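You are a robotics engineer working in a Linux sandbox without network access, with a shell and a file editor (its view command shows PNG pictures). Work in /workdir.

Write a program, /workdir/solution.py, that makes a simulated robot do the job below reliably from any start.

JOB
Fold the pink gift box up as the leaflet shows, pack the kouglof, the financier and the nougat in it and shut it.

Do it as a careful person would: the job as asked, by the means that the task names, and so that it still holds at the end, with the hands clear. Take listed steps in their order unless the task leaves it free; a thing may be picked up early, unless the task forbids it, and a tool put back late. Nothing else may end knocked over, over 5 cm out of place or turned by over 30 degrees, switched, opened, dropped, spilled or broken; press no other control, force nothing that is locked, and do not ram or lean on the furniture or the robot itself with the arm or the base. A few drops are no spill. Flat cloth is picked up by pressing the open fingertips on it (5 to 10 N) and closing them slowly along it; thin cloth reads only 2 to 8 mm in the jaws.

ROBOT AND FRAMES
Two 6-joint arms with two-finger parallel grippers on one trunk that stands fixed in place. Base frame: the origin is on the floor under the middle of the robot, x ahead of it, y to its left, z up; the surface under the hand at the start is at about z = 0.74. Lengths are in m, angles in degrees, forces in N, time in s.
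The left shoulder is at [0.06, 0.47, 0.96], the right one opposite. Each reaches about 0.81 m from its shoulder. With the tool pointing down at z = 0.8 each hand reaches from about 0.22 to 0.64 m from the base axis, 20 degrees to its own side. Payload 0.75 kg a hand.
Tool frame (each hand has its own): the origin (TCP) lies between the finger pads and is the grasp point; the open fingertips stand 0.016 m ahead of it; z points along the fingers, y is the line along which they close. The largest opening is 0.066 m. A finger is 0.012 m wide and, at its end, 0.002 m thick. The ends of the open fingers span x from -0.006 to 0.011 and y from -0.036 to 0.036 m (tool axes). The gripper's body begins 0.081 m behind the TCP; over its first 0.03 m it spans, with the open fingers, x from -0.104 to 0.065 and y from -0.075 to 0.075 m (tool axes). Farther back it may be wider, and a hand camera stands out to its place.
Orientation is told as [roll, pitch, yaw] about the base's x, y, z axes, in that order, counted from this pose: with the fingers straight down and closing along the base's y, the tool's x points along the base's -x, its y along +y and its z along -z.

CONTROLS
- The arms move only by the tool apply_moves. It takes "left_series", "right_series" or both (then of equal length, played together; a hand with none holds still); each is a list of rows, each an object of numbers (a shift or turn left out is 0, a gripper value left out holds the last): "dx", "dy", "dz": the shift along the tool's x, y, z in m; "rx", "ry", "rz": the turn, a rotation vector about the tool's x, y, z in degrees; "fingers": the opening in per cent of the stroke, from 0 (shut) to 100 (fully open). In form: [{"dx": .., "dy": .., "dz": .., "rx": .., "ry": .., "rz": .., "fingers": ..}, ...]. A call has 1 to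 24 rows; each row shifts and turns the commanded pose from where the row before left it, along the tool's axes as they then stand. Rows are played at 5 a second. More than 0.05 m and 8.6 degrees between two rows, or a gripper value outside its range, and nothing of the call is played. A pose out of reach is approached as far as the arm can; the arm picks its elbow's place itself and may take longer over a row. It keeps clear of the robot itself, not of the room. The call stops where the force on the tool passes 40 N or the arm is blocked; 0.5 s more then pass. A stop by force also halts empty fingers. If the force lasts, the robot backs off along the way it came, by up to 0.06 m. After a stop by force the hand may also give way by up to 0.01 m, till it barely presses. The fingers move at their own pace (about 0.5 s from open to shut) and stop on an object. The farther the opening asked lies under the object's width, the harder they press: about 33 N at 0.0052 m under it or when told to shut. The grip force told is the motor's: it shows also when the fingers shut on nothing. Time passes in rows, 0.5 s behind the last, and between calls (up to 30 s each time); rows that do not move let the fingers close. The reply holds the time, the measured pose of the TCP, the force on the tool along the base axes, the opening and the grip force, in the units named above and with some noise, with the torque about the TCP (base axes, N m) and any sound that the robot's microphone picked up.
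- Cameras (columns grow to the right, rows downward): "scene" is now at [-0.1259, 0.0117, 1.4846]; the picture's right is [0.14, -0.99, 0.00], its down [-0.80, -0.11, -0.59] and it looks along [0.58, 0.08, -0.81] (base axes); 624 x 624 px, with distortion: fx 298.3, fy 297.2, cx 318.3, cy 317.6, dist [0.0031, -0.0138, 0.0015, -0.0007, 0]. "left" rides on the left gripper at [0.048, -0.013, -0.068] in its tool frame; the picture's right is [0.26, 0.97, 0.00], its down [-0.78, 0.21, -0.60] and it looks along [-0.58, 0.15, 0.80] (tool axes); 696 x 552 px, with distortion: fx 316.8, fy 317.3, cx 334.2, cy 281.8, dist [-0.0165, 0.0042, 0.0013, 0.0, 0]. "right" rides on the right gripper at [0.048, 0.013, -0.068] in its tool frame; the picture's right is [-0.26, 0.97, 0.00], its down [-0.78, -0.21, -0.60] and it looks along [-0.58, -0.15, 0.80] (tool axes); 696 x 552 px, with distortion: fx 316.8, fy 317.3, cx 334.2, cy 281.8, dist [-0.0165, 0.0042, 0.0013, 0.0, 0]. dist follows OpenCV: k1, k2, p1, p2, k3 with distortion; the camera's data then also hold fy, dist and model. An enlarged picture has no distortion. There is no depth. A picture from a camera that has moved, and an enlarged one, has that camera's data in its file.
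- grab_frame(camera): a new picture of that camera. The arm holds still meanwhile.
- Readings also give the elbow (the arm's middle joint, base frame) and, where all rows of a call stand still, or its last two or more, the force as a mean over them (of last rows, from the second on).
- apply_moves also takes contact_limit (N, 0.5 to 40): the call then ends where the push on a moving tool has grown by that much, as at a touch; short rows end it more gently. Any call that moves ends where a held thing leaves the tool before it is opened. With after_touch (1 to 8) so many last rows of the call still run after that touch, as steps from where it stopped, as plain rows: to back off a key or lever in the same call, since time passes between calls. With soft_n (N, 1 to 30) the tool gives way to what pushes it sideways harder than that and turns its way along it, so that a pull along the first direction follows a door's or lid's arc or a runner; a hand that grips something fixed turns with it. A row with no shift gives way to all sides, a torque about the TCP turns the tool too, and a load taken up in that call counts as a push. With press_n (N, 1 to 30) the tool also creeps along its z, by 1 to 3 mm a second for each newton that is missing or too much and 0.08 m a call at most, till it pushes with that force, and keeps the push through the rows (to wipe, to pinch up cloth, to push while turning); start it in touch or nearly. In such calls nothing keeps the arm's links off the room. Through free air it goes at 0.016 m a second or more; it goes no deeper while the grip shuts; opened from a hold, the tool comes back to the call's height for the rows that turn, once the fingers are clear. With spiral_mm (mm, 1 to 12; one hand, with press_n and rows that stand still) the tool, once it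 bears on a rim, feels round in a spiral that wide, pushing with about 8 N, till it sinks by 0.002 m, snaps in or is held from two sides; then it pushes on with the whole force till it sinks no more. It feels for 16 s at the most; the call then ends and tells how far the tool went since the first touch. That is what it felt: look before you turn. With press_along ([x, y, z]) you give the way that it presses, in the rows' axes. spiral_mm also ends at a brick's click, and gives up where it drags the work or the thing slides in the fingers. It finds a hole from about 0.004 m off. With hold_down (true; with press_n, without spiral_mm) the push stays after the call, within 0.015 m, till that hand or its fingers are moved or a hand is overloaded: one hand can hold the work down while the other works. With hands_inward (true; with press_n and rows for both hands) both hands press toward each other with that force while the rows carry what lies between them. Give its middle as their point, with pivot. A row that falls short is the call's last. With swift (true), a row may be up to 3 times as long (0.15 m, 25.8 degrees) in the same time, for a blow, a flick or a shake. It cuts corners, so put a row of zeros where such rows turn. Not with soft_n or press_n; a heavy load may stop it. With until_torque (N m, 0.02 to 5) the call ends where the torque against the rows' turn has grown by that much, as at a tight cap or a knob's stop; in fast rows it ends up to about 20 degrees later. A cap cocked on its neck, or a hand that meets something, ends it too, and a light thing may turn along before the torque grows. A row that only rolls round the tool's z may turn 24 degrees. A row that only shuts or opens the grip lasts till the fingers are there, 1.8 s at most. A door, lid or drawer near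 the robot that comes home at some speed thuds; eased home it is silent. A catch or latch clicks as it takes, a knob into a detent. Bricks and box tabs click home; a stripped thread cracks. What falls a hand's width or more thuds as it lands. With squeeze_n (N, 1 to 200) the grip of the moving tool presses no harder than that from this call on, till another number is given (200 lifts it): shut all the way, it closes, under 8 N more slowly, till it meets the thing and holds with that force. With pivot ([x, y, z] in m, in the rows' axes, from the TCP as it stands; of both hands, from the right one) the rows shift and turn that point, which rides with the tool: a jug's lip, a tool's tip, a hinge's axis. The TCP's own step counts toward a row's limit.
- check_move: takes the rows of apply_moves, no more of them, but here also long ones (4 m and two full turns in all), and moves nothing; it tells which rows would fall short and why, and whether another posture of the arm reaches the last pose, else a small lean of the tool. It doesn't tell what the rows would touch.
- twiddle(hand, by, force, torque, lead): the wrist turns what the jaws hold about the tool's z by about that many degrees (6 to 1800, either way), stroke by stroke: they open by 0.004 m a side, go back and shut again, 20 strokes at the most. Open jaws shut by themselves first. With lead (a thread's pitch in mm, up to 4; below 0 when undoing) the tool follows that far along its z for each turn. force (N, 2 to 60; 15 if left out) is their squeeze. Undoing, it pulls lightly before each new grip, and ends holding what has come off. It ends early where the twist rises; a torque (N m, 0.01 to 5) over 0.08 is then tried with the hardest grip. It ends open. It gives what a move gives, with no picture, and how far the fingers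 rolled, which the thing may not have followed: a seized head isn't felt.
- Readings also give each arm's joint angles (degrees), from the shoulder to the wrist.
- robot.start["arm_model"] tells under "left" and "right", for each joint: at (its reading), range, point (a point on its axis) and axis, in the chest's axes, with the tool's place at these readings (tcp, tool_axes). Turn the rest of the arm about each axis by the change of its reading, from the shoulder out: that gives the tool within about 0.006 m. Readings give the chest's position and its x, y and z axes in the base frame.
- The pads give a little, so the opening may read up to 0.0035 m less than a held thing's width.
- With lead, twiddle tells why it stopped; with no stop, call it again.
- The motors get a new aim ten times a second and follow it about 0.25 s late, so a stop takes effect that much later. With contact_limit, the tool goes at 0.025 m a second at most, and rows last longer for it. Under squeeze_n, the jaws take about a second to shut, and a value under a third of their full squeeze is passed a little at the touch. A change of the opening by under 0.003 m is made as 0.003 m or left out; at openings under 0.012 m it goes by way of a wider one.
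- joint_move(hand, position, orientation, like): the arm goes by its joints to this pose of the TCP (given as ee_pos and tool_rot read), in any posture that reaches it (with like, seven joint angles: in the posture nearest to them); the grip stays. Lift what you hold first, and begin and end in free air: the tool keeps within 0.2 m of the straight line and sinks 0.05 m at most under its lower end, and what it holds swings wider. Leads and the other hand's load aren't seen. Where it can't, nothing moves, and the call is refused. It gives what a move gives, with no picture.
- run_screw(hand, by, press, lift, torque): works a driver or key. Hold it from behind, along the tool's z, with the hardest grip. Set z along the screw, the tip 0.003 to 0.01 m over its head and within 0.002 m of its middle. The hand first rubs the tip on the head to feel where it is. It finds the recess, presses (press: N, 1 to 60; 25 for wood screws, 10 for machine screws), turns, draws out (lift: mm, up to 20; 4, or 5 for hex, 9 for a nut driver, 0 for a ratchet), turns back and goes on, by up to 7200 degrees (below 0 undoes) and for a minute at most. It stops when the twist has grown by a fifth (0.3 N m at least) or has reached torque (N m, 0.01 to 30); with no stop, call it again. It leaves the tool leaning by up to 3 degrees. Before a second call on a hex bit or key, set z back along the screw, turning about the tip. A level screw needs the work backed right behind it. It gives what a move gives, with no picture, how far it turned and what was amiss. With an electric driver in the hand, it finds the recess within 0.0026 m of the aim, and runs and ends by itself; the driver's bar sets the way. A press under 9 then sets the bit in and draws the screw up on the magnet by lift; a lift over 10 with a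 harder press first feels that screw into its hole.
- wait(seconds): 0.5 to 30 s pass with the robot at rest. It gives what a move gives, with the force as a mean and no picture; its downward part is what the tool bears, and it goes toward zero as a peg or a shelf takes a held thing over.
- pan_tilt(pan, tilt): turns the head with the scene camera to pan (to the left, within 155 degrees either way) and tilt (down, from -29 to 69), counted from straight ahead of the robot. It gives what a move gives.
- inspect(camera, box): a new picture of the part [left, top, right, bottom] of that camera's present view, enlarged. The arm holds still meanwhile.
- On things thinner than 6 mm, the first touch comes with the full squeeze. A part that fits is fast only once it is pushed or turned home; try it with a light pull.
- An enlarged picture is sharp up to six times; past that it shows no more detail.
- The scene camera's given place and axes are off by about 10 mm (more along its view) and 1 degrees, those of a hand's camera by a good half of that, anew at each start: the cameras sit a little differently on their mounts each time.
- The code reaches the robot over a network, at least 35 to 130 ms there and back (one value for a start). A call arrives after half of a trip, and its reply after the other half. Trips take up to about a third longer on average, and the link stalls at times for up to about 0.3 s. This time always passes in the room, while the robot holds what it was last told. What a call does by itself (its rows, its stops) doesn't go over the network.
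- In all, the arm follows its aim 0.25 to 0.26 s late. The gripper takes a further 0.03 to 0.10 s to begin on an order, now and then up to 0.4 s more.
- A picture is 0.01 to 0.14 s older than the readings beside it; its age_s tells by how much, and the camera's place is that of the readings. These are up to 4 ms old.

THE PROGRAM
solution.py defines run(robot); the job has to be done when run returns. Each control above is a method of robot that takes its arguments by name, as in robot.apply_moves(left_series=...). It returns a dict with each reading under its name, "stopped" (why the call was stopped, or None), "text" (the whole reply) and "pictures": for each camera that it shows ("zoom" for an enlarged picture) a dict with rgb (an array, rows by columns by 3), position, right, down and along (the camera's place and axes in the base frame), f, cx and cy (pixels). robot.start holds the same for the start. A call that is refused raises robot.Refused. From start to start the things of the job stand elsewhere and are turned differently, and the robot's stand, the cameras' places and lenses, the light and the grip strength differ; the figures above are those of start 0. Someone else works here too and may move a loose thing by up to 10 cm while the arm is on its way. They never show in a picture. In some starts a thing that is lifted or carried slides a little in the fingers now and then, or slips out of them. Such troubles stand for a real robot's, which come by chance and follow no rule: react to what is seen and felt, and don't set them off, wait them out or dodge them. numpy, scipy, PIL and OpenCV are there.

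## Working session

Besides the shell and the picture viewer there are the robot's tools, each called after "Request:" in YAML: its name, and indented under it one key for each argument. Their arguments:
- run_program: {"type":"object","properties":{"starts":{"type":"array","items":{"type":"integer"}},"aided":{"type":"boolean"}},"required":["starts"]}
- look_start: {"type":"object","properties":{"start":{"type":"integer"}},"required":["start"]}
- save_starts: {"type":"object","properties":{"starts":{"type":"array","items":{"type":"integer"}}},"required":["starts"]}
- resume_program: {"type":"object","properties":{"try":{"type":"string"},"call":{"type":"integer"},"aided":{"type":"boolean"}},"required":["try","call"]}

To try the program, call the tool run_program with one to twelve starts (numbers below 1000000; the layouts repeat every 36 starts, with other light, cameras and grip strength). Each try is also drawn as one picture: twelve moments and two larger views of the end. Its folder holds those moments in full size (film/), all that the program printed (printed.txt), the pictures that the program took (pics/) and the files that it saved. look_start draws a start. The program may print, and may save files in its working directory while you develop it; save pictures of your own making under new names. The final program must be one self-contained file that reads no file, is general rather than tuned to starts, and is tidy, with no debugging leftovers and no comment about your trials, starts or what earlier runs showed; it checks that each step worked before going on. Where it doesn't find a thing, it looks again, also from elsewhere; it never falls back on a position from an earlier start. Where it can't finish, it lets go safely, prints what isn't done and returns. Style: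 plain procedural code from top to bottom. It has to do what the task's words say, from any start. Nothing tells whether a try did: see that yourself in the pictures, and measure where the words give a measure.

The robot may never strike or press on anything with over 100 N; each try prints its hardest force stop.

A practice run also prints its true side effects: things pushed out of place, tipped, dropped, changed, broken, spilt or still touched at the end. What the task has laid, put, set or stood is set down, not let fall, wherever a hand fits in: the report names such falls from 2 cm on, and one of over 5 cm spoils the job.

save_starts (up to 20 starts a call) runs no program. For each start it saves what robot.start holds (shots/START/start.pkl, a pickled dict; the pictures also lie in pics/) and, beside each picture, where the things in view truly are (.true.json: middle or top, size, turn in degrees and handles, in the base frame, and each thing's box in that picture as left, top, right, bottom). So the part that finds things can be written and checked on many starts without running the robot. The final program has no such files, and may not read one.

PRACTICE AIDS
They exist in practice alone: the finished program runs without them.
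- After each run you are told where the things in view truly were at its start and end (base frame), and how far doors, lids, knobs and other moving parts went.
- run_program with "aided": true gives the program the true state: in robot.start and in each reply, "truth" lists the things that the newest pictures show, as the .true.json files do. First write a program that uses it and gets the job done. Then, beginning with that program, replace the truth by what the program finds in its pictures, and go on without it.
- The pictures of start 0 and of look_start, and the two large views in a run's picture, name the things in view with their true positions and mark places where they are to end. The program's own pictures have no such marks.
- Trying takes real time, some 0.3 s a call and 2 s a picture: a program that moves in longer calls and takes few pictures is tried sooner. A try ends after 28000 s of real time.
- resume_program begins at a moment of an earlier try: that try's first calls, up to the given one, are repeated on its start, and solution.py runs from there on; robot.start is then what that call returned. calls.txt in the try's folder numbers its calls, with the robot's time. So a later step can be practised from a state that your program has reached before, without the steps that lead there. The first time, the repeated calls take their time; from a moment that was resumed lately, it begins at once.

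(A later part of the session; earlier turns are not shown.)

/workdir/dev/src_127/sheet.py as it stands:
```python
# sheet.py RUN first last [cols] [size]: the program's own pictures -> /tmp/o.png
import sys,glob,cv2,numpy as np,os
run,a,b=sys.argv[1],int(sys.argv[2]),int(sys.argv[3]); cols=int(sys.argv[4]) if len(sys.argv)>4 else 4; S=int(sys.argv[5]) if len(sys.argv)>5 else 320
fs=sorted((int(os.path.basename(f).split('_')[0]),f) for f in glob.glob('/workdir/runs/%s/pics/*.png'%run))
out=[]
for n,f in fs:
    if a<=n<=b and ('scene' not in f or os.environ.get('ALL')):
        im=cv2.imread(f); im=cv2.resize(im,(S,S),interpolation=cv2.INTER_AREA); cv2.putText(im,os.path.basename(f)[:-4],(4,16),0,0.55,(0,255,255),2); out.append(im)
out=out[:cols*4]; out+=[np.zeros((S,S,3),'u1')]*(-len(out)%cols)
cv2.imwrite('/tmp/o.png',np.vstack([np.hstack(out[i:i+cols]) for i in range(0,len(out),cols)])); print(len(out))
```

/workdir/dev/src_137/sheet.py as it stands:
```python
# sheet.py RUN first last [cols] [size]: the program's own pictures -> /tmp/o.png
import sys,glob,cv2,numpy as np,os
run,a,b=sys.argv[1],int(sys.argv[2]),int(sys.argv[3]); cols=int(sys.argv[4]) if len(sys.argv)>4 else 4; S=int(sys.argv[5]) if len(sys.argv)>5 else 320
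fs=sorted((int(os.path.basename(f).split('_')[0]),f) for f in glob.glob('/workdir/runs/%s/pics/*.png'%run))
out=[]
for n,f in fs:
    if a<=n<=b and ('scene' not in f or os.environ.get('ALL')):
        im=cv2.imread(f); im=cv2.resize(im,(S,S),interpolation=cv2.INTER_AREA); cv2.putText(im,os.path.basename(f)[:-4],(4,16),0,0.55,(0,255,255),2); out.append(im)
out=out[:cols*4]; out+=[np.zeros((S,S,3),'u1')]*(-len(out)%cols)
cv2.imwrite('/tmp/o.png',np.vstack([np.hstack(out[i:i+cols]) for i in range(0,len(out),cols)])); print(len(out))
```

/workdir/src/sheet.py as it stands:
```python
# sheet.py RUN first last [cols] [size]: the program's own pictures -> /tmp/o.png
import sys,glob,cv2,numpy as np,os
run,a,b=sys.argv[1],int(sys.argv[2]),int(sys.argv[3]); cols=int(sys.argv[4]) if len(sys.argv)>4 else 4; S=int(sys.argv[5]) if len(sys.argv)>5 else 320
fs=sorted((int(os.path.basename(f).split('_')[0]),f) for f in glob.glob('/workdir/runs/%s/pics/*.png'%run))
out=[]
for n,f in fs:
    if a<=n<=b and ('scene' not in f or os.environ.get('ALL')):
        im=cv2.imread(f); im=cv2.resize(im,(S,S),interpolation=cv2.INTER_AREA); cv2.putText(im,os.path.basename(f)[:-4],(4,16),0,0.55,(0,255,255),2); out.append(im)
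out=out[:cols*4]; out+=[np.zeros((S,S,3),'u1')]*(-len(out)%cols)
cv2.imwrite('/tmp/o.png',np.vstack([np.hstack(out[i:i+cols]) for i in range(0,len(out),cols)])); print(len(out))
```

```bash
cd /workdir/src; cat c_cal.py; sed -n '95,407p' b_see.py
```

```text
# ---------------------------------------------------------------- calibration

MOUNT_SPREAD = {"scene": vec(1, 1, 1, 8, 8, 12), "left": vec(0.6, 0.6, 0.6, 4, 4, 6), "right": vec(0.6, 0.6, 0.6, 4, 4, 6)}
OFFSET_SPREAD = vec(1.5, 1.5, 1.5, 3, 3, 3)
SEARCH_MIDDLE = 360, 160


def park_key(hand):
    return key((270, 430 * HANDS[hand], 985), TOOL_DOWN, OPEN)


def find_blank():
    """Look for the flat blank on the whole table."""
    for view in overviews():
        box, quality = search(view, flat_box(*SEARCH_MIDDLE, -90), 260, range(-180, 180, 4))
        if quality > 0.3:
            return box
    raise Trouble("the flat box is not in sight")


def survey_poses(hand, count):
    """Poses, as unlike as may be, from which a hand's camera looks down on the blank."""
    far = max(540, max(c[:, 0].max() for c in corners(state.box)) - 20)
    aims, around, found = ((-130, 50), (0, 110), (130, 50), (-150, -30), (150, -30)), range(0, 360, 45), []
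    for (u, v), height, azimuth, tilt, spin in itertools.product(aims, (95, 165), around, (12, 30, 46), around):
        axes = tool_axes(direction(azimuth, tilt), direction(spin, 90))
        sight = axes @ unit((-0.3, 0, 0.95))
        if sight[2] > -0.78:
            continue
        pose = at(u, v, 0) + sight * height / sight[2], axes
        wrist = pose[0] - axes @ WRIST_TO_TIPS
        q = inverse(hand, pose)
        if (reachable(hand, pose, 14) and abs(q[3]) < 95 and q[4] > 25 and pose[0][0] > 235
                and max(wrist[0], pose[0][0] + 60) + 50 < far and np.linalg.norm(wrist - shoulder(hand)) > 260):
            found.append(q)
    if len(found) < 3 * count:
        raise Trouble("the %s hand cannot look at the blank" % hand)
    found = np.array(found)
    scaled = found / (25, 35, 60, 35, 35, 90)
    picked = [np.argmin(np.abs(scaled - np.median(scaled, axis=0)).sum(1))]
    while len(picked) < count:
        picked.append(np.argmax(np.linalg.norm(scaled[:, None] - scaled[picked], axis=2).min(1)))
    return [forward(hand, q) for q in sorted(found[picked], key=lambda q: q[5] + q[3] / 2)]


def adjust(shots):
    """Fit the joints' offsets, the cameras' mounts and the blank's place to all edges seen so far."""
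    cameras, boxes = list(state.mounts), list({id(box): box for _, box, _ in shots}.values())
    spread = np.r_[np.concatenate([MOUNT_SPREAD[c] for c in cameras]), OFFSET_SPREAD, OFFSET_SPREAD,
                   np.tile((30, 30, 4), len(boxes))]
    starts = [vec(box["x"], box["y"], box["yaw"]) for box in boxes]

    def apply(x):
        state.mounts = dict(zip(cameras, x[:18].reshape(3, 6)))
        for hand, offset in zip(HANDS, x[18:30].reshape(2, 6)):
            state.arms[hand].offset = offset
        for box, start, change in zip(boxes, starts, x[30:].reshape(-1, 3)):
            box["x"], box["y"], box["yaw"] = start + change
        for view, _, _ in shots:
            view.pose = camera_pose(view)

    def errors(x):
        apply(x)
        return np.concatenate([edge_errors(*shot) for shot in shots])

    x = np.zeros(len(spread))
    for noise in (12, 4, 2):
        x = robust_fit(errors, spread, noise, x, 15)
    apply(x)


def survey_shot(view, box):
    """Match one picture with the flat blank, though its camera's place is known only roughly."""
    told = view.pose
    seen, _ = search(view, box, 70, range(-12, 13, 2))
    back = turn(Z, box["yaw"] - seen["yaw"])
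    view.pose = back @ (told[0] - (seen["x"], seen["y"], 0)) + (box["x"], box["y"], 0), back @ told[1]
    edges = fit_camera(view, box, (24, 14, 8, 4, 3))
    view.pose = told
    return edges and (view, box, edges)


def calibrate(hand):
    """Learn where the hand really is from how its camera sees the flat blank."""
    for _ in range(3):
        box = state.box = find_blank()
        shots = [survey_shot(close_up(np.vstack(corners(box))), box)]
        for pose in survey_poses(hand, 8):
            play({hand: swing(hand, key(*pose, OPEN)) + [key(*pose, OPEN)]})
            shots.append(survey_shot(photograph(hand), box))
        play({hand: swing(hand, park_key(hand))})
        shots = [shot for shot in shots if shot]
        if len(shots) > 4 and spread_of(place(find_blank()) - place(box)) < 17:
            break
    else:
        raise Trouble("the %s hand's camera does not make out the flat box" % hand)
    state.shots += shots
    adjust(state.shots)
    state.box, state.overview.pose = dict(box), camera_pose(state.overview)
    for name in HANDS:
        resume_from_here(name)
        anchor(name)


def begin(robot):
    """Set the state up and take both hands out of the head camera's view."""
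    state.robot, state.reading, state.shots = robot, robot.start, []
    state.box, state.obstacles = flat_box(*SEARCH_MIDDLE, -90), np.zeros((0, 3))
    state.carrying, state.holds, state.clicks, state.locked, state.standing = None, {}, 0, set(), set()
    state.wish, state.station, state.bad_places, state.choices, state.bad_choices = None, None, [], [], []
    state.arms = {hand: SimpleNamespace(offset=np.zeros(6), opening=OPEN, idle=0, held_at=0) for hand in HANDS}
    for hand in HANDS:
        resume_from_here(hand)
    state.mounts = {camera: np.zeros(6) for camera in MOUNT_SPREAD}
    play({hand: swing(hand, park_key(hand)) for hand in HANDS})


BORDER_PANEL, BORDER_POINT, BORDER_NORMAL = border_samples()
BORDER_CUT = ~np.any([on_panel(number, BORDER_POINT + BORDER_NORMAL) for number in range(len(PANELS))], axis=0)
BORDER_HINGE = ~BORDER_CUT & (np.sum(BORDER_NORMAL * [list(PANELS.values())[n].outward for n in BORDER_PANEL], axis=1) < -0.99)


def stacked(box):
    return [np.array(part) for part in zip(*placements(box).values())]


def border(box, eye, chosen=slice(None)):
    """Border points on the faces that look toward `eye`, with the outward direction and the face's normal at each."""
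    axes, shifts = (part[BORDER_PANEL[chosen]] for part in stacked(box))
    points = np.einsum("nij,nj->ni", axes, BORDER_POINT[chosen]) + shifts
    faces = axes[:, :, 2] * np.sign(np.sum((eye - points) * axes[:, :, 2], axis=1, keepdims=True))
    return points + faces * CARD / 2, np.einsum("nij,nj->ni", axes, BORDER_NORMAL[chosen]), faces


def first_hit(box, eye, points):
    """The share of the way from the eye to each point at which the line of sight meets the card."""
    axes, shifts = stacked(box)
    origins, rays = np.einsum("pi,pij->pj", eye - shifts, axes)[:, None], (points - eye) @ axes
    shares = (CARD / 2 - origins[..., 2]) / (rays[..., 2] + 1e-9)
    hits = on_panel(np.arange(len(axes))[:, None], origins + rays * shares[..., None])
    return np.where(hits, shares, np.inf).min(0)


# ---------------------------------------------------------------- pictures

def colour_maps(rgb):
    """For each pixel: how surely it is the card's pink, whether it is the robot's grey, its shade, whether the robot is near."""
    red, green, blue = np.moveaxis(np.log(rgb + 8), -1, 0)
    tint = blue - green + 0.75 * (red - green)
    wood = tint[(rgb[..., 0] > 0.6 * np.percentile(rgb[..., 0], 90)) & (tint > -0.28)]
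    contrast = np.clip((262 - rgb[..., 1]) / 45, 0.3, 1)
    level = (np.percentile(wood, 12) + 0.02) * contrast if wood.size else 0
    grey = (red - blue < np.interp(rgb[..., 0], (70, 130), (0.36, 0.05))) & (rgb[..., 1] < 215)
    pink = np.clip((tint - level - 0.05 * contrast) / (0.13 * contrast), 0, 1) * ~grey
    robot = cv2.dilate(cv2.erode(np.uint8(grey), np.ones((5, 5))), np.ones((17, 17)))
    return np.dstack([pink, grey, green, robot]).astype(np.float32)


def as_view(picture, camera):
    """A picture with its lens and told place; for a hand's camera also its place in the tool."""
    left, _, right = np.linalg.svd(np.array([picture["right"], picture["down"], picture["along"]]).T)
    rgb = cv2.GaussianBlur(picture["rgb"].astype(np.float32), (0, 0), 0.7)
    view = SimpleNamespace(camera=camera, rgb=rgb, colours=colour_maps(rgb),
                           told=(1000 * np.array(picture["position"]), left @ right),
                           focal=vec(picture["f"], picture.get("fy", picture["f"])),
                           centre=vec(picture["cx"], picture["cy"]), dist=picture.get("dist", [0] * 5))
    if camera in HANDS:
        point, axes = read_pose(camera)
        view.joints = read_joints(camera)
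        view.told = axes.T @ (view.told[0] - point), axes.T @ view.told[1]
    view.pose = camera_pose(view)
    return view


def camera_pose(view, mount=None, offset=None):
    mount = state.mounts[view.camera] if mount is None else mount
    point, axes = view.told[0] + view.told[1] @ mount[3:], view.told[1] @ turn(mount[:3], 1)
    if view.camera not in HANDS:
        return point, axes
    tips, tool = forward(view.camera, view.joints + (state.arms[view.camera].offset if offset is None else offset))
    return tips + tool @ point, tool @ axes


def project(view, points, pose=None):
    origin, axes = pose or view.pose
    local = (points - origin) @ axes
    x, y = np.moveaxis(np.clip(local[..., :2] / np.maximum(local[..., 2:], 1), -1.8, 1.8), -1, 0)
    k1, k2, p1, p2, k3 = view.dist
    r2 = np.minimum(x * x + y * y, 2.4)
    gain = 1 + k1 * r2 + k2 * r2 ** 2 + k3 * r2 ** 3
    return view.centre + view.focal * np.stack([x * gain + 2 * p1 * x * y + p2 * (r2 + 2 * x * x),
                                                y * gain + p1 * (r2 + 2 * y * y) + 2 * p2 * x * y], -1)


def sample(image, pixels):
    pixels = pixels.astype(np.float32)
    return cv2.remap(image, pixels[..., 0], pixels[..., 1], cv2.INTER_LINEAR, borderMode=cv2.BORDER_CONSTANT)


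def photograph(camera):
    return as_view(call("grab_frame", camera=camera)["pictures"][camera], camera)


def overviews():
    """Pictures of the whole table, with the head turned further for each."""
    for pan in (10, -8, 28):
        call("pan_tilt", pan=pan, tilt=53)
        state.overview = photograph("scene")
        yield state.overview


def close_up(points, margin=25):
    """An enlarged picture of the head camera that holds these points."""
    pixels = project(state.overview, np.asarray(points))
    low, high = pixels.min(0), pixels.max(0)
    size = state.overview.rgb.shape[0]
    half = int(min(max(52, (high - low).max() / 2 + margin / 3), size / 2 - 1))
    u, v = np.clip((low + high) / 2, half, size - half).astype(int).tolist()
    reply = call("inspect", camera="scene", box=[u - half, v - half, u + half, v + half])
    return as_view(reply["pictures"]["zoom"], "scene")


def search(view, box, reach, turns, cell=4.0):
    """The shift and turn on the table that lay the box's silhouette best on the pink in a picture."""
    eye, size = view.pose[0], int(310 / cell)
    span = int(reach / cell) + size
    grid = np.arange(-span, span + 1) * cell
    gx, gy = np.meshgrid(box["x"] + grid, box["y"] + grid)
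    pixels = project(view, np.dstack([gx, gy, np.full_like(gx, TABLE + CARD)]))
    score = sample(2 * view.colours[..., 0] + view.colours[..., 1] - 1, pixels)
    found = []
    for yaw in box["yaw"] + np.asarray(turns):
        shadows = [eye[:2] + (c[:, :2] - eye[:2]) * (eye[2] - TABLE - CARD) / (eye[2] - c[:, 2:])
                   for c in corners({**box, "yaw": yaw})]
        inside = silhouette([(s - (box["x"], box["y"])) / cell + size for s in shadows], (2 * size + 1,) * 2)
        around = cv2.dilate(inside, np.ones((13, 13), np.uint8))
        template = 2 * inside.astype(np.float32) - around
        _, best, _, (i, j) = cv2.minMaxLoc(cv2.matchTemplate(score, template, cv2.TM_CCORR))
        found.append((best / around.sum(), grid[i + size], grid[j + size], yaw))
    quality, dx, dy, yaw = max(found)
    return {**box, "x": box["x"] + dx, "y": box["y"] + dy, "yaw": yaw}, quality


def expected_edges(view, box, pose=None):
    """The border samples that a picture should show, with their pixels and normals there.

    Where a sample stands before more card, `inside` is set, and `lag` tells how far off in pixels the change of shade lies.
    """
    pose = pose or view.pose
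    points, outward, faces = border(box, pose[0])
    sight = (pose[0] - points) / np.linalg.norm(pose[0] - points, axis=1, keepdims=True)
    across = np.cross(sight, np.cross(outward, faces))
    across *= np.sign(np.sum(across * outward, axis=1, keepdims=True)) / np.linalg.norm(across, axis=1, keepdims=True)
    own, near, far = first_hit(box, pose[0], np.r_[points - 3 * outward, points + 3 * across, points + 6 * across]).reshape(3, -1)
    folds = np.array([0] + [box[name] for name in HINGES])[BORDER_PANEL] * BORDER_HINGE
    free = np.isinf(near) & np.isinf(far)
    inside = np.isfinite(near) & np.isfinite(far) & ((near > 1.008) | (np.abs(np.abs(folds) - 62) < 42) & (near > 0.99))
    chosen = np.flatnonzero((own > 1) & (np.sum(faces * sight, axis=1) > 0.1) & (free | inside))
    concave = np.sign(np.sum(faces * stacked(box)[0][BORDER_PANEL, :, 2], axis=1))
    lag = -CARD / 2 * (faces * (BORDER_CUT & (np.sum(outward * sight, axis=1) > 0))[:, None]
                       + outward * (concave * np.tan(np.radians(np.clip(folds, -100, 100)) / 2))[:, None])
    pixels, tangents, aside, lag = project(view, (points + [0 * lag, np.cross(outward, faces), across, lag])[:, chosen], pose)
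    normals = (tangents - pixels)[:, ::-1] * (1, -1) / (np.linalg.norm(tangents - pixels, axis=1, keepdims=True) + 1e-9)
    normals *= np.sign(np.sum(normals * (aside - pixels), axis=1, keepdims=True))
    return SimpleNamespace(chosen=chosen, pixels=pixels, normals=normals, inside=inside[chosen],
                           lag=np.sum((lag - pixels) * normals, axis=1) * inside[chosen])


def edge_profiles(view, edges, reach):
    """Offsets along the edges' normals, how clearly an edge shows at each, and whether the robot is in the way there."""
    offsets = np.arange(-reach - 5, reach + 5.1, 0.5)
    if not len(edges.chosen):
        return offsets[10:-10], *np.zeros((2, 0, len(offsets) - 20))
    across = edges.pixels[:, None] + edges.normals[:, None] * (offsets + edges.lag[:, None])[..., None]
    pink, grey, shade, robot = np.moveaxis(sample(view.colours, across), -1, 0)

    def at_offset(profile, pixels):
        return profile[:, 10 + int(2 * pixels):len(offsets) - 10 + int(2 * pixels)]

    ending = (sum(at_offset(pink, d) for d in (-3, -1.5, -0.5)) - at_offset(pink, 0.5) - 2 * at_offset(pink, 1.5)) / 3
    slope = np.abs(np.gradient(shade, axis=1))
    change = sum(at_offset(slope, d) * (3 - abs(d)) for d in np.arange(-2.5, 2.6, 0.5)) / 3
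    change = np.maximum(change - 2 * (at_offset(slope, -5) + at_offset(slope, 5)) - 0.03, 0)
    change *= np.minimum(at_offset(pink, -5), at_offset(pink, 5)) / (change + 0.08)
    hidden = np.where(edges.inside[:, None], np.maximum(at_offset(grey, -5), at_offset(grey, 5)),
                      np.minimum(at_offset(grey, 1.5), at_offset(grey, 3)))
    strength = np.where(edges.inside[:, None], change, np.maximum(ending, 0.6 * change)) * (1 - hidden)
    return offsets[10:-10], strength, np.maximum(hidden, at_offset(robot, 0))


def find_edges(view, box, reach, pose=None):
    """Where edges show near the expected ones: sample numbers, pixels and normals."""
    edges = expected_edges(view, box, pose)
    offsets, strength, _ = edge_profiles(view, edges, reach)
    best = np.argmax(strength - 0.3 * np.abs(offsets) / reach, axis=1)
    weights = np.maximum(strength - 0.3, 0) ** 2 * (np.abs(offsets - offsets[best, None]) < 2.2)
    found = weights.max(1) > 0.02
    shifts = weights[found] @ offsets / weights[found].sum(1)
    return edges.chosen[found], edges.pixels[found] + edges.normals[found] * shifts[:, None], edges.normals[found]


def evidence(view, box):
    """For each expected edge: how clearly it shows and how surely it should; and the edges themselves."""
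    edges = expected_edges(view, box)
    _, strength, hidden = edge_profiles(view, edges, 2)
    strength = strength.max(1, initial=0)
    return strength, np.maximum(1 - hidden.max(1, initial=0), strength > 0.3), edges


def agreement(view, box):
    """The expected edges that the picture bears out, less a share of those that it belies."""
    strength, due, edges = evidence(view, box)
    return np.sum(strength - due * np.where(edges.inside, 0.25, 0.35))


def edge_errors(view, box, edges, pose=None):
    pose = pose or view.pose
    chosen, pixels, normals = edges
    return np.sum((project(view, border(box, pose[0], chosen)[0], pose) - pixels) * normals, axis=1)


def robust_fit(errors, spread, noise, guess=0, rounds=10):
    """Parameters, near zero by `spread`, that make the errors small; outliers count little."""
    def residuals(x):
        e = errors(x * spread) / noise
        return np.r_[np.sign(e) * np.sqrt(np.log1p(e * e)), x]

    return least_squares(residuals, guess / spread, max_nfev=rounds, xtol=1e-3).x * spread


def fit_box(view, box, spreads, reaches=(14, 7, 4, 3)):
    """Fit the named entries of the box to a picture."""
    names, spread, start = list(spreads), vec(*spreads.values()), dict(box)

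    def changed(x):
        return {**start, **{name: start[name] + d for name, d in zip(names, x)}}

    x = np.zeros(len(names))
    for reach in reaches:
        edges = find_edges(view, changed(x), reach)
        if len(edges[0]) < 12:
            return start
        x = robust_fit(lambda x: edge_errors(view, changed(x), edges), spread, max(1.0, reach / 4), x)
    return changed(x)


RANGES = {"front": (0, 150), "back": (0, 150), "lid": (-50, 93), "flap": (-25, 125), "ear": (-45, 160),
          "wing": (-10, 175), "outer": (0, 92), "top": (0, 100), "inner": (0, 125)}
FOLLOWERS = {"back": "lid", "lid": "flap", **{side + part: side + " inner" for side in HANDS for part in (" outer", " top")}}


def doubtful(view, box):
    """The hinges that carry a panel whose edges a picture does not bear out."""
    strength, due, edges = evidence(view, box)
    missed = np.bincount(BORDER_PANEL[edges.chosen], np.maximum(due - 0.5, 0) * np.where(strength > 0.3, -0.6, 2), len(PANELS))
    names = {name for name, count in zip(PANELS, missed) if count > 3}
    for name in reversed(HINGES):
        if name in names:
            names.add(PANELS[name].parent)
    return [name for name in HINGES if name in names]


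def sweep(view, box, name, low, high, toll=0):
    """The box with one hinge at the angle that fits a picture best; a turn has to gain more than `toll`.

    The panel that follows may go along or keep its direction.
    """
    follower = FOLLOWERS.get(name)

    def merit(guess):
        change = abs(guess[name] - box[name])
        return agreement(view, guess) - change / 40 - toll * min(1, change / 12)

    guesses = [{**box, name: angle} for angle in np.arange(low, high + 1, 1.5 if name in ("back", "lid") else 3)]
    if follower:
        low, high = RANGES[follower.split()[-1]]
        guesses += [{**guess, follower: angle} for guess in guesses
                    for angle in [box[follower] + box[name] - guess[name]] if low < angle < high]
    return max([box] + guesses, key=merit)


def refined(view, box, loose):
    spreads = {"x": 6, "y": 6, "yaw": 3, **{name: 1.5 for name in HINGES if abs(box[name]) > 1.5 and name not in state.locked}}
    return fit_box(view, box, {**spreads, **dict.fromkeys(loose, 4)}, (8, 4, 3))


def read_box(view, box, loose):
    """The box as a picture shows it.  The hinges named in `loose` may be anywhere within their ranges."""
    for _ in range(3):
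        box = rough = fit_box(view, box, {"x": 6, "y": 6, "yaw": 3}, (14, 7))
        for name, (low, high) in loose.items():
            box = sweep(view, box, name, low, high)
        box = refined(view, box, loose)
        if spread_of(place(box) - place(rough)) < 6:
            break
    return box


def revised(view, box, suspects=()):
    """The box with those hinges set right that a picture shows to have turned unawares."""
    names = suspects
    for _ in range(5):
        guesses = [(sweep(view, box, name, *RANGES[name.split()[-1]], 5), name)
                   for name in sorted({*names, *doubtful(view, box)} - state.locked)]
        guesses = [(agreement(view, guess), name, guess) for guess, name in guesses if abs(guess[name] - box[name]) > 3]
        if not guesses:
            break
        _, name, guess = max(guesses)
        box = refined(view, guess, [name, FOLLOWERS.get(name, name)])
        names = [other for _, other, _ in guesses if other != name]
    return box


def fit_camera(view, box, reaches):
    """The camera's pose as the flat blank's outline tells it, and the edges that tell so."""
    pose = view.pose
    for reach in reaches:
        edges = find_edges(view, box, reach, pose)
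        if len(edges[0]) < 30:
            return None

        def changed(x, start=pose):
            return start[0] + x[3:], start[1] @ turn(x[:3], 1)

        pose = changed(robust_fit(lambda x: edge_errors(view, box, edges, changed(x)), vec(3, 3, 3, 15, 15, 15),
                                  max(0.7, reach / 5)))
    good = np.abs(edge_errors(view, box, edges, pose)) < 1.5
    return tuple(part[good] for part in edges) if good.sum() > max(30, 0.6 * len(good)) else None
```

```bash
cd /workdir/src; ls ../runs/137_start33/pics | grep png | tr '\n' ' '; echo; ls ../runs/137_start31/pics | grep png | tr '\n' ' '; sed -n '1,75p' bz_things.py; python3 sheet.py 137_start33 0 60 6 260
```

```text
000_left.png 000_right.png 000_scene.png 003_scene.png 004_zoom.png 008_left.png 011_left.png 013_left.png 016_left.png 018_left.png 021_left.png 023_left.png 026_left.png 029_scene.png 030_zoom.png 034_left.png 037_left.png 039_left.png 042_left.png 044_left.png 047_left.png 049_left.png 052_left.png 055_scene.png 056_zoom.png 060_left.png 063_left.png 065_left.png 068_left.png 070_left.png 073_left.png 075_left.png 078_left.png 
000_left.png 000_right.png 000_scene.png 003_scene.png 004_zoom.png 008_left.png 010_left.png 013_left.png 015_left.png 019_left.png 023_left.png 026_left.png 028_left.png 032_scene.png 036_scene.png 038_scene.png 039_zoom.png 043_right.png 046_right.png 048_right.png 051_right.png 053_right.png 056_right.png 058_right.png 061_right.png 065_scene.png 066_zoom.png 070_right.png 073_right.png 075_right.png 078_right.png 080_right.png 083_right.png 085_right.png 087_right.png 091_scene.png 092_zoom.png 096_right.png 098_right.png 100_right.png 103_right.png 105_right.png 107_right.png 110_right.png 112_right.png 

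# ---------------------------------------------------------------- the other things on the table

CAKES = {"financier": vec(56, 28, 18), "kouglof": vec(46, 46, 23), "nougat": vec(32, 32, 21)}
DISH_TOP = TABLE + 4


def top_view(view, image, centre, reach, cell):
    """A level square about `centre` as an image shows it; its columns grow with x, its rows with y."""
    grid = cell * np.arange(-(reach // cell), reach // cell + 1)
    points = centre + np.dstack([*np.meshgrid(grid, grid), np.zeros((len(grid),) * 2)])
    return sample(image, project(view, points)), points


def rectangle(centre, length, width, yaw):
    return centre + np.array([(1, 1, 0), (1, -1, 0), (-1, -1, 0), (-1, 1, 0)]) * (length / 2, width / 2, 0) @ turn(Z, yaw).T


def slopes(image, blur):
    smooth = cv2.GaussianBlur(image.astype(np.float32), (0, 0), blur)
    return np.dstack(np.gradient(smooth))


def cake_pattern(name, yaw, cell, slant):
    """The outline of a cake's top, and of its sides if its foot shows shifted by `slant`."""
    half = int(44 / cell)
    if name == "kouglof":
        radius = cell * np.hypot(*np.mgrid[-half:half + 1, -half:half + 1])
        shape = np.interp(radius, (5, 8, 15, 21), (-1.5, 1, 1, 0))
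    else:
        top = rectangle(0, *(CAKES[name][:2] - 1), yaw)[:, :2]
        outline = cv2.convexHull(np.float32(np.r_[top, top + slant[:2]]))[:, 0]
        shape = silhouette([outline / cell + half], (2 * half + 1,) * 2)
    edges = slopes(shape, 1)
    return edges / np.linalg.norm(edges, axis=2).sum()


def match_cake(view, name, near, reach):
    """The cake in a picture, within `reach` of a place: how well it matches (up to 1), its foot and its yaw."""
    height, cell, sight = CAKES[name][2], 1 if reach < 60 else 2, view.pose[0] - near
    rgb, points = top_view(view, view.rgb, near + Z * height, reach + 44, cell)
    red, green, blue = np.moveaxis(np.log(rgb + 25), -1, 0)
    blur = 2.2 if name == "financier" and sight[2] < 300 else 1.2
    edges = slopes(4 * (green - red) if name == "financier" else np.minimum(green, blue), blur / cell) / cell
    edges /= np.maximum(np.linalg.norm(edges, axis=2, keepdims=True), 0.025)
    found, half = [], int(44 / cell)
    slants = [0 * sight] + [np.clip(0.9 * height * sight / sight[2], -14, 14)] * (name == "financier")
    for yaw, slant in itertools.product(range(0, {"financier": 180, "kouglof": 1, "nougat": 90}[name], 3 * cell), slants):
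        _, best, _, (i, j) = cv2.minMaxLoc(cv2.matchTemplate(edges, cake_pattern(name, yaw, cell, slant), cv2.TM_CCORR))
        found.append(SimpleNamespace(quality=best, foot=points[j + half, i + half] - Z * height, yaw=yaw))
    return max(found, key=lambda cake: cake.quality)


def largest_patch(mask, points):
    """The table points of a mask's largest connected part, thin lines left out."""
    count, labels, stats, _ = cv2.connectedComponentsWithStats(cv2.morphologyEx(np.uint8(mask), cv2.MORPH_OPEN, np.ones((5, 5))))
    return points[labels == 1 + np.argmax(stats[1:, cv2.CC_STAT_AREA])] if count > 1 else np.zeros((0, 3))


def filled(centre, length, width, yaw, spacing=12):
    """Points that cover a level rectangle."""
    sides = [np.linspace(-size / 2, size / 2, 2 + int(size / spacing)) for size in (length, width)]
    return centre + np.array(list(itertools.product(*sides, [0]))) @ turn(Z, yaw).T


def bounding_rectangle(points, height):
    centre, size, yaw = cv2.minAreaRect(points[:, :2].astype(np.float32))
    return vec(*centre, TABLE + height), *size, yaw


def survey_table():
    """Find the dish, the slate and the leaflet, which the box and the hands have to keep clear of."""
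    for view in overviews():
        layers, points = top_view(view, np.dstack([view.rgb, view.colours[..., 0]]), vec(450, 100, TABLE), 560, 3)
24
```

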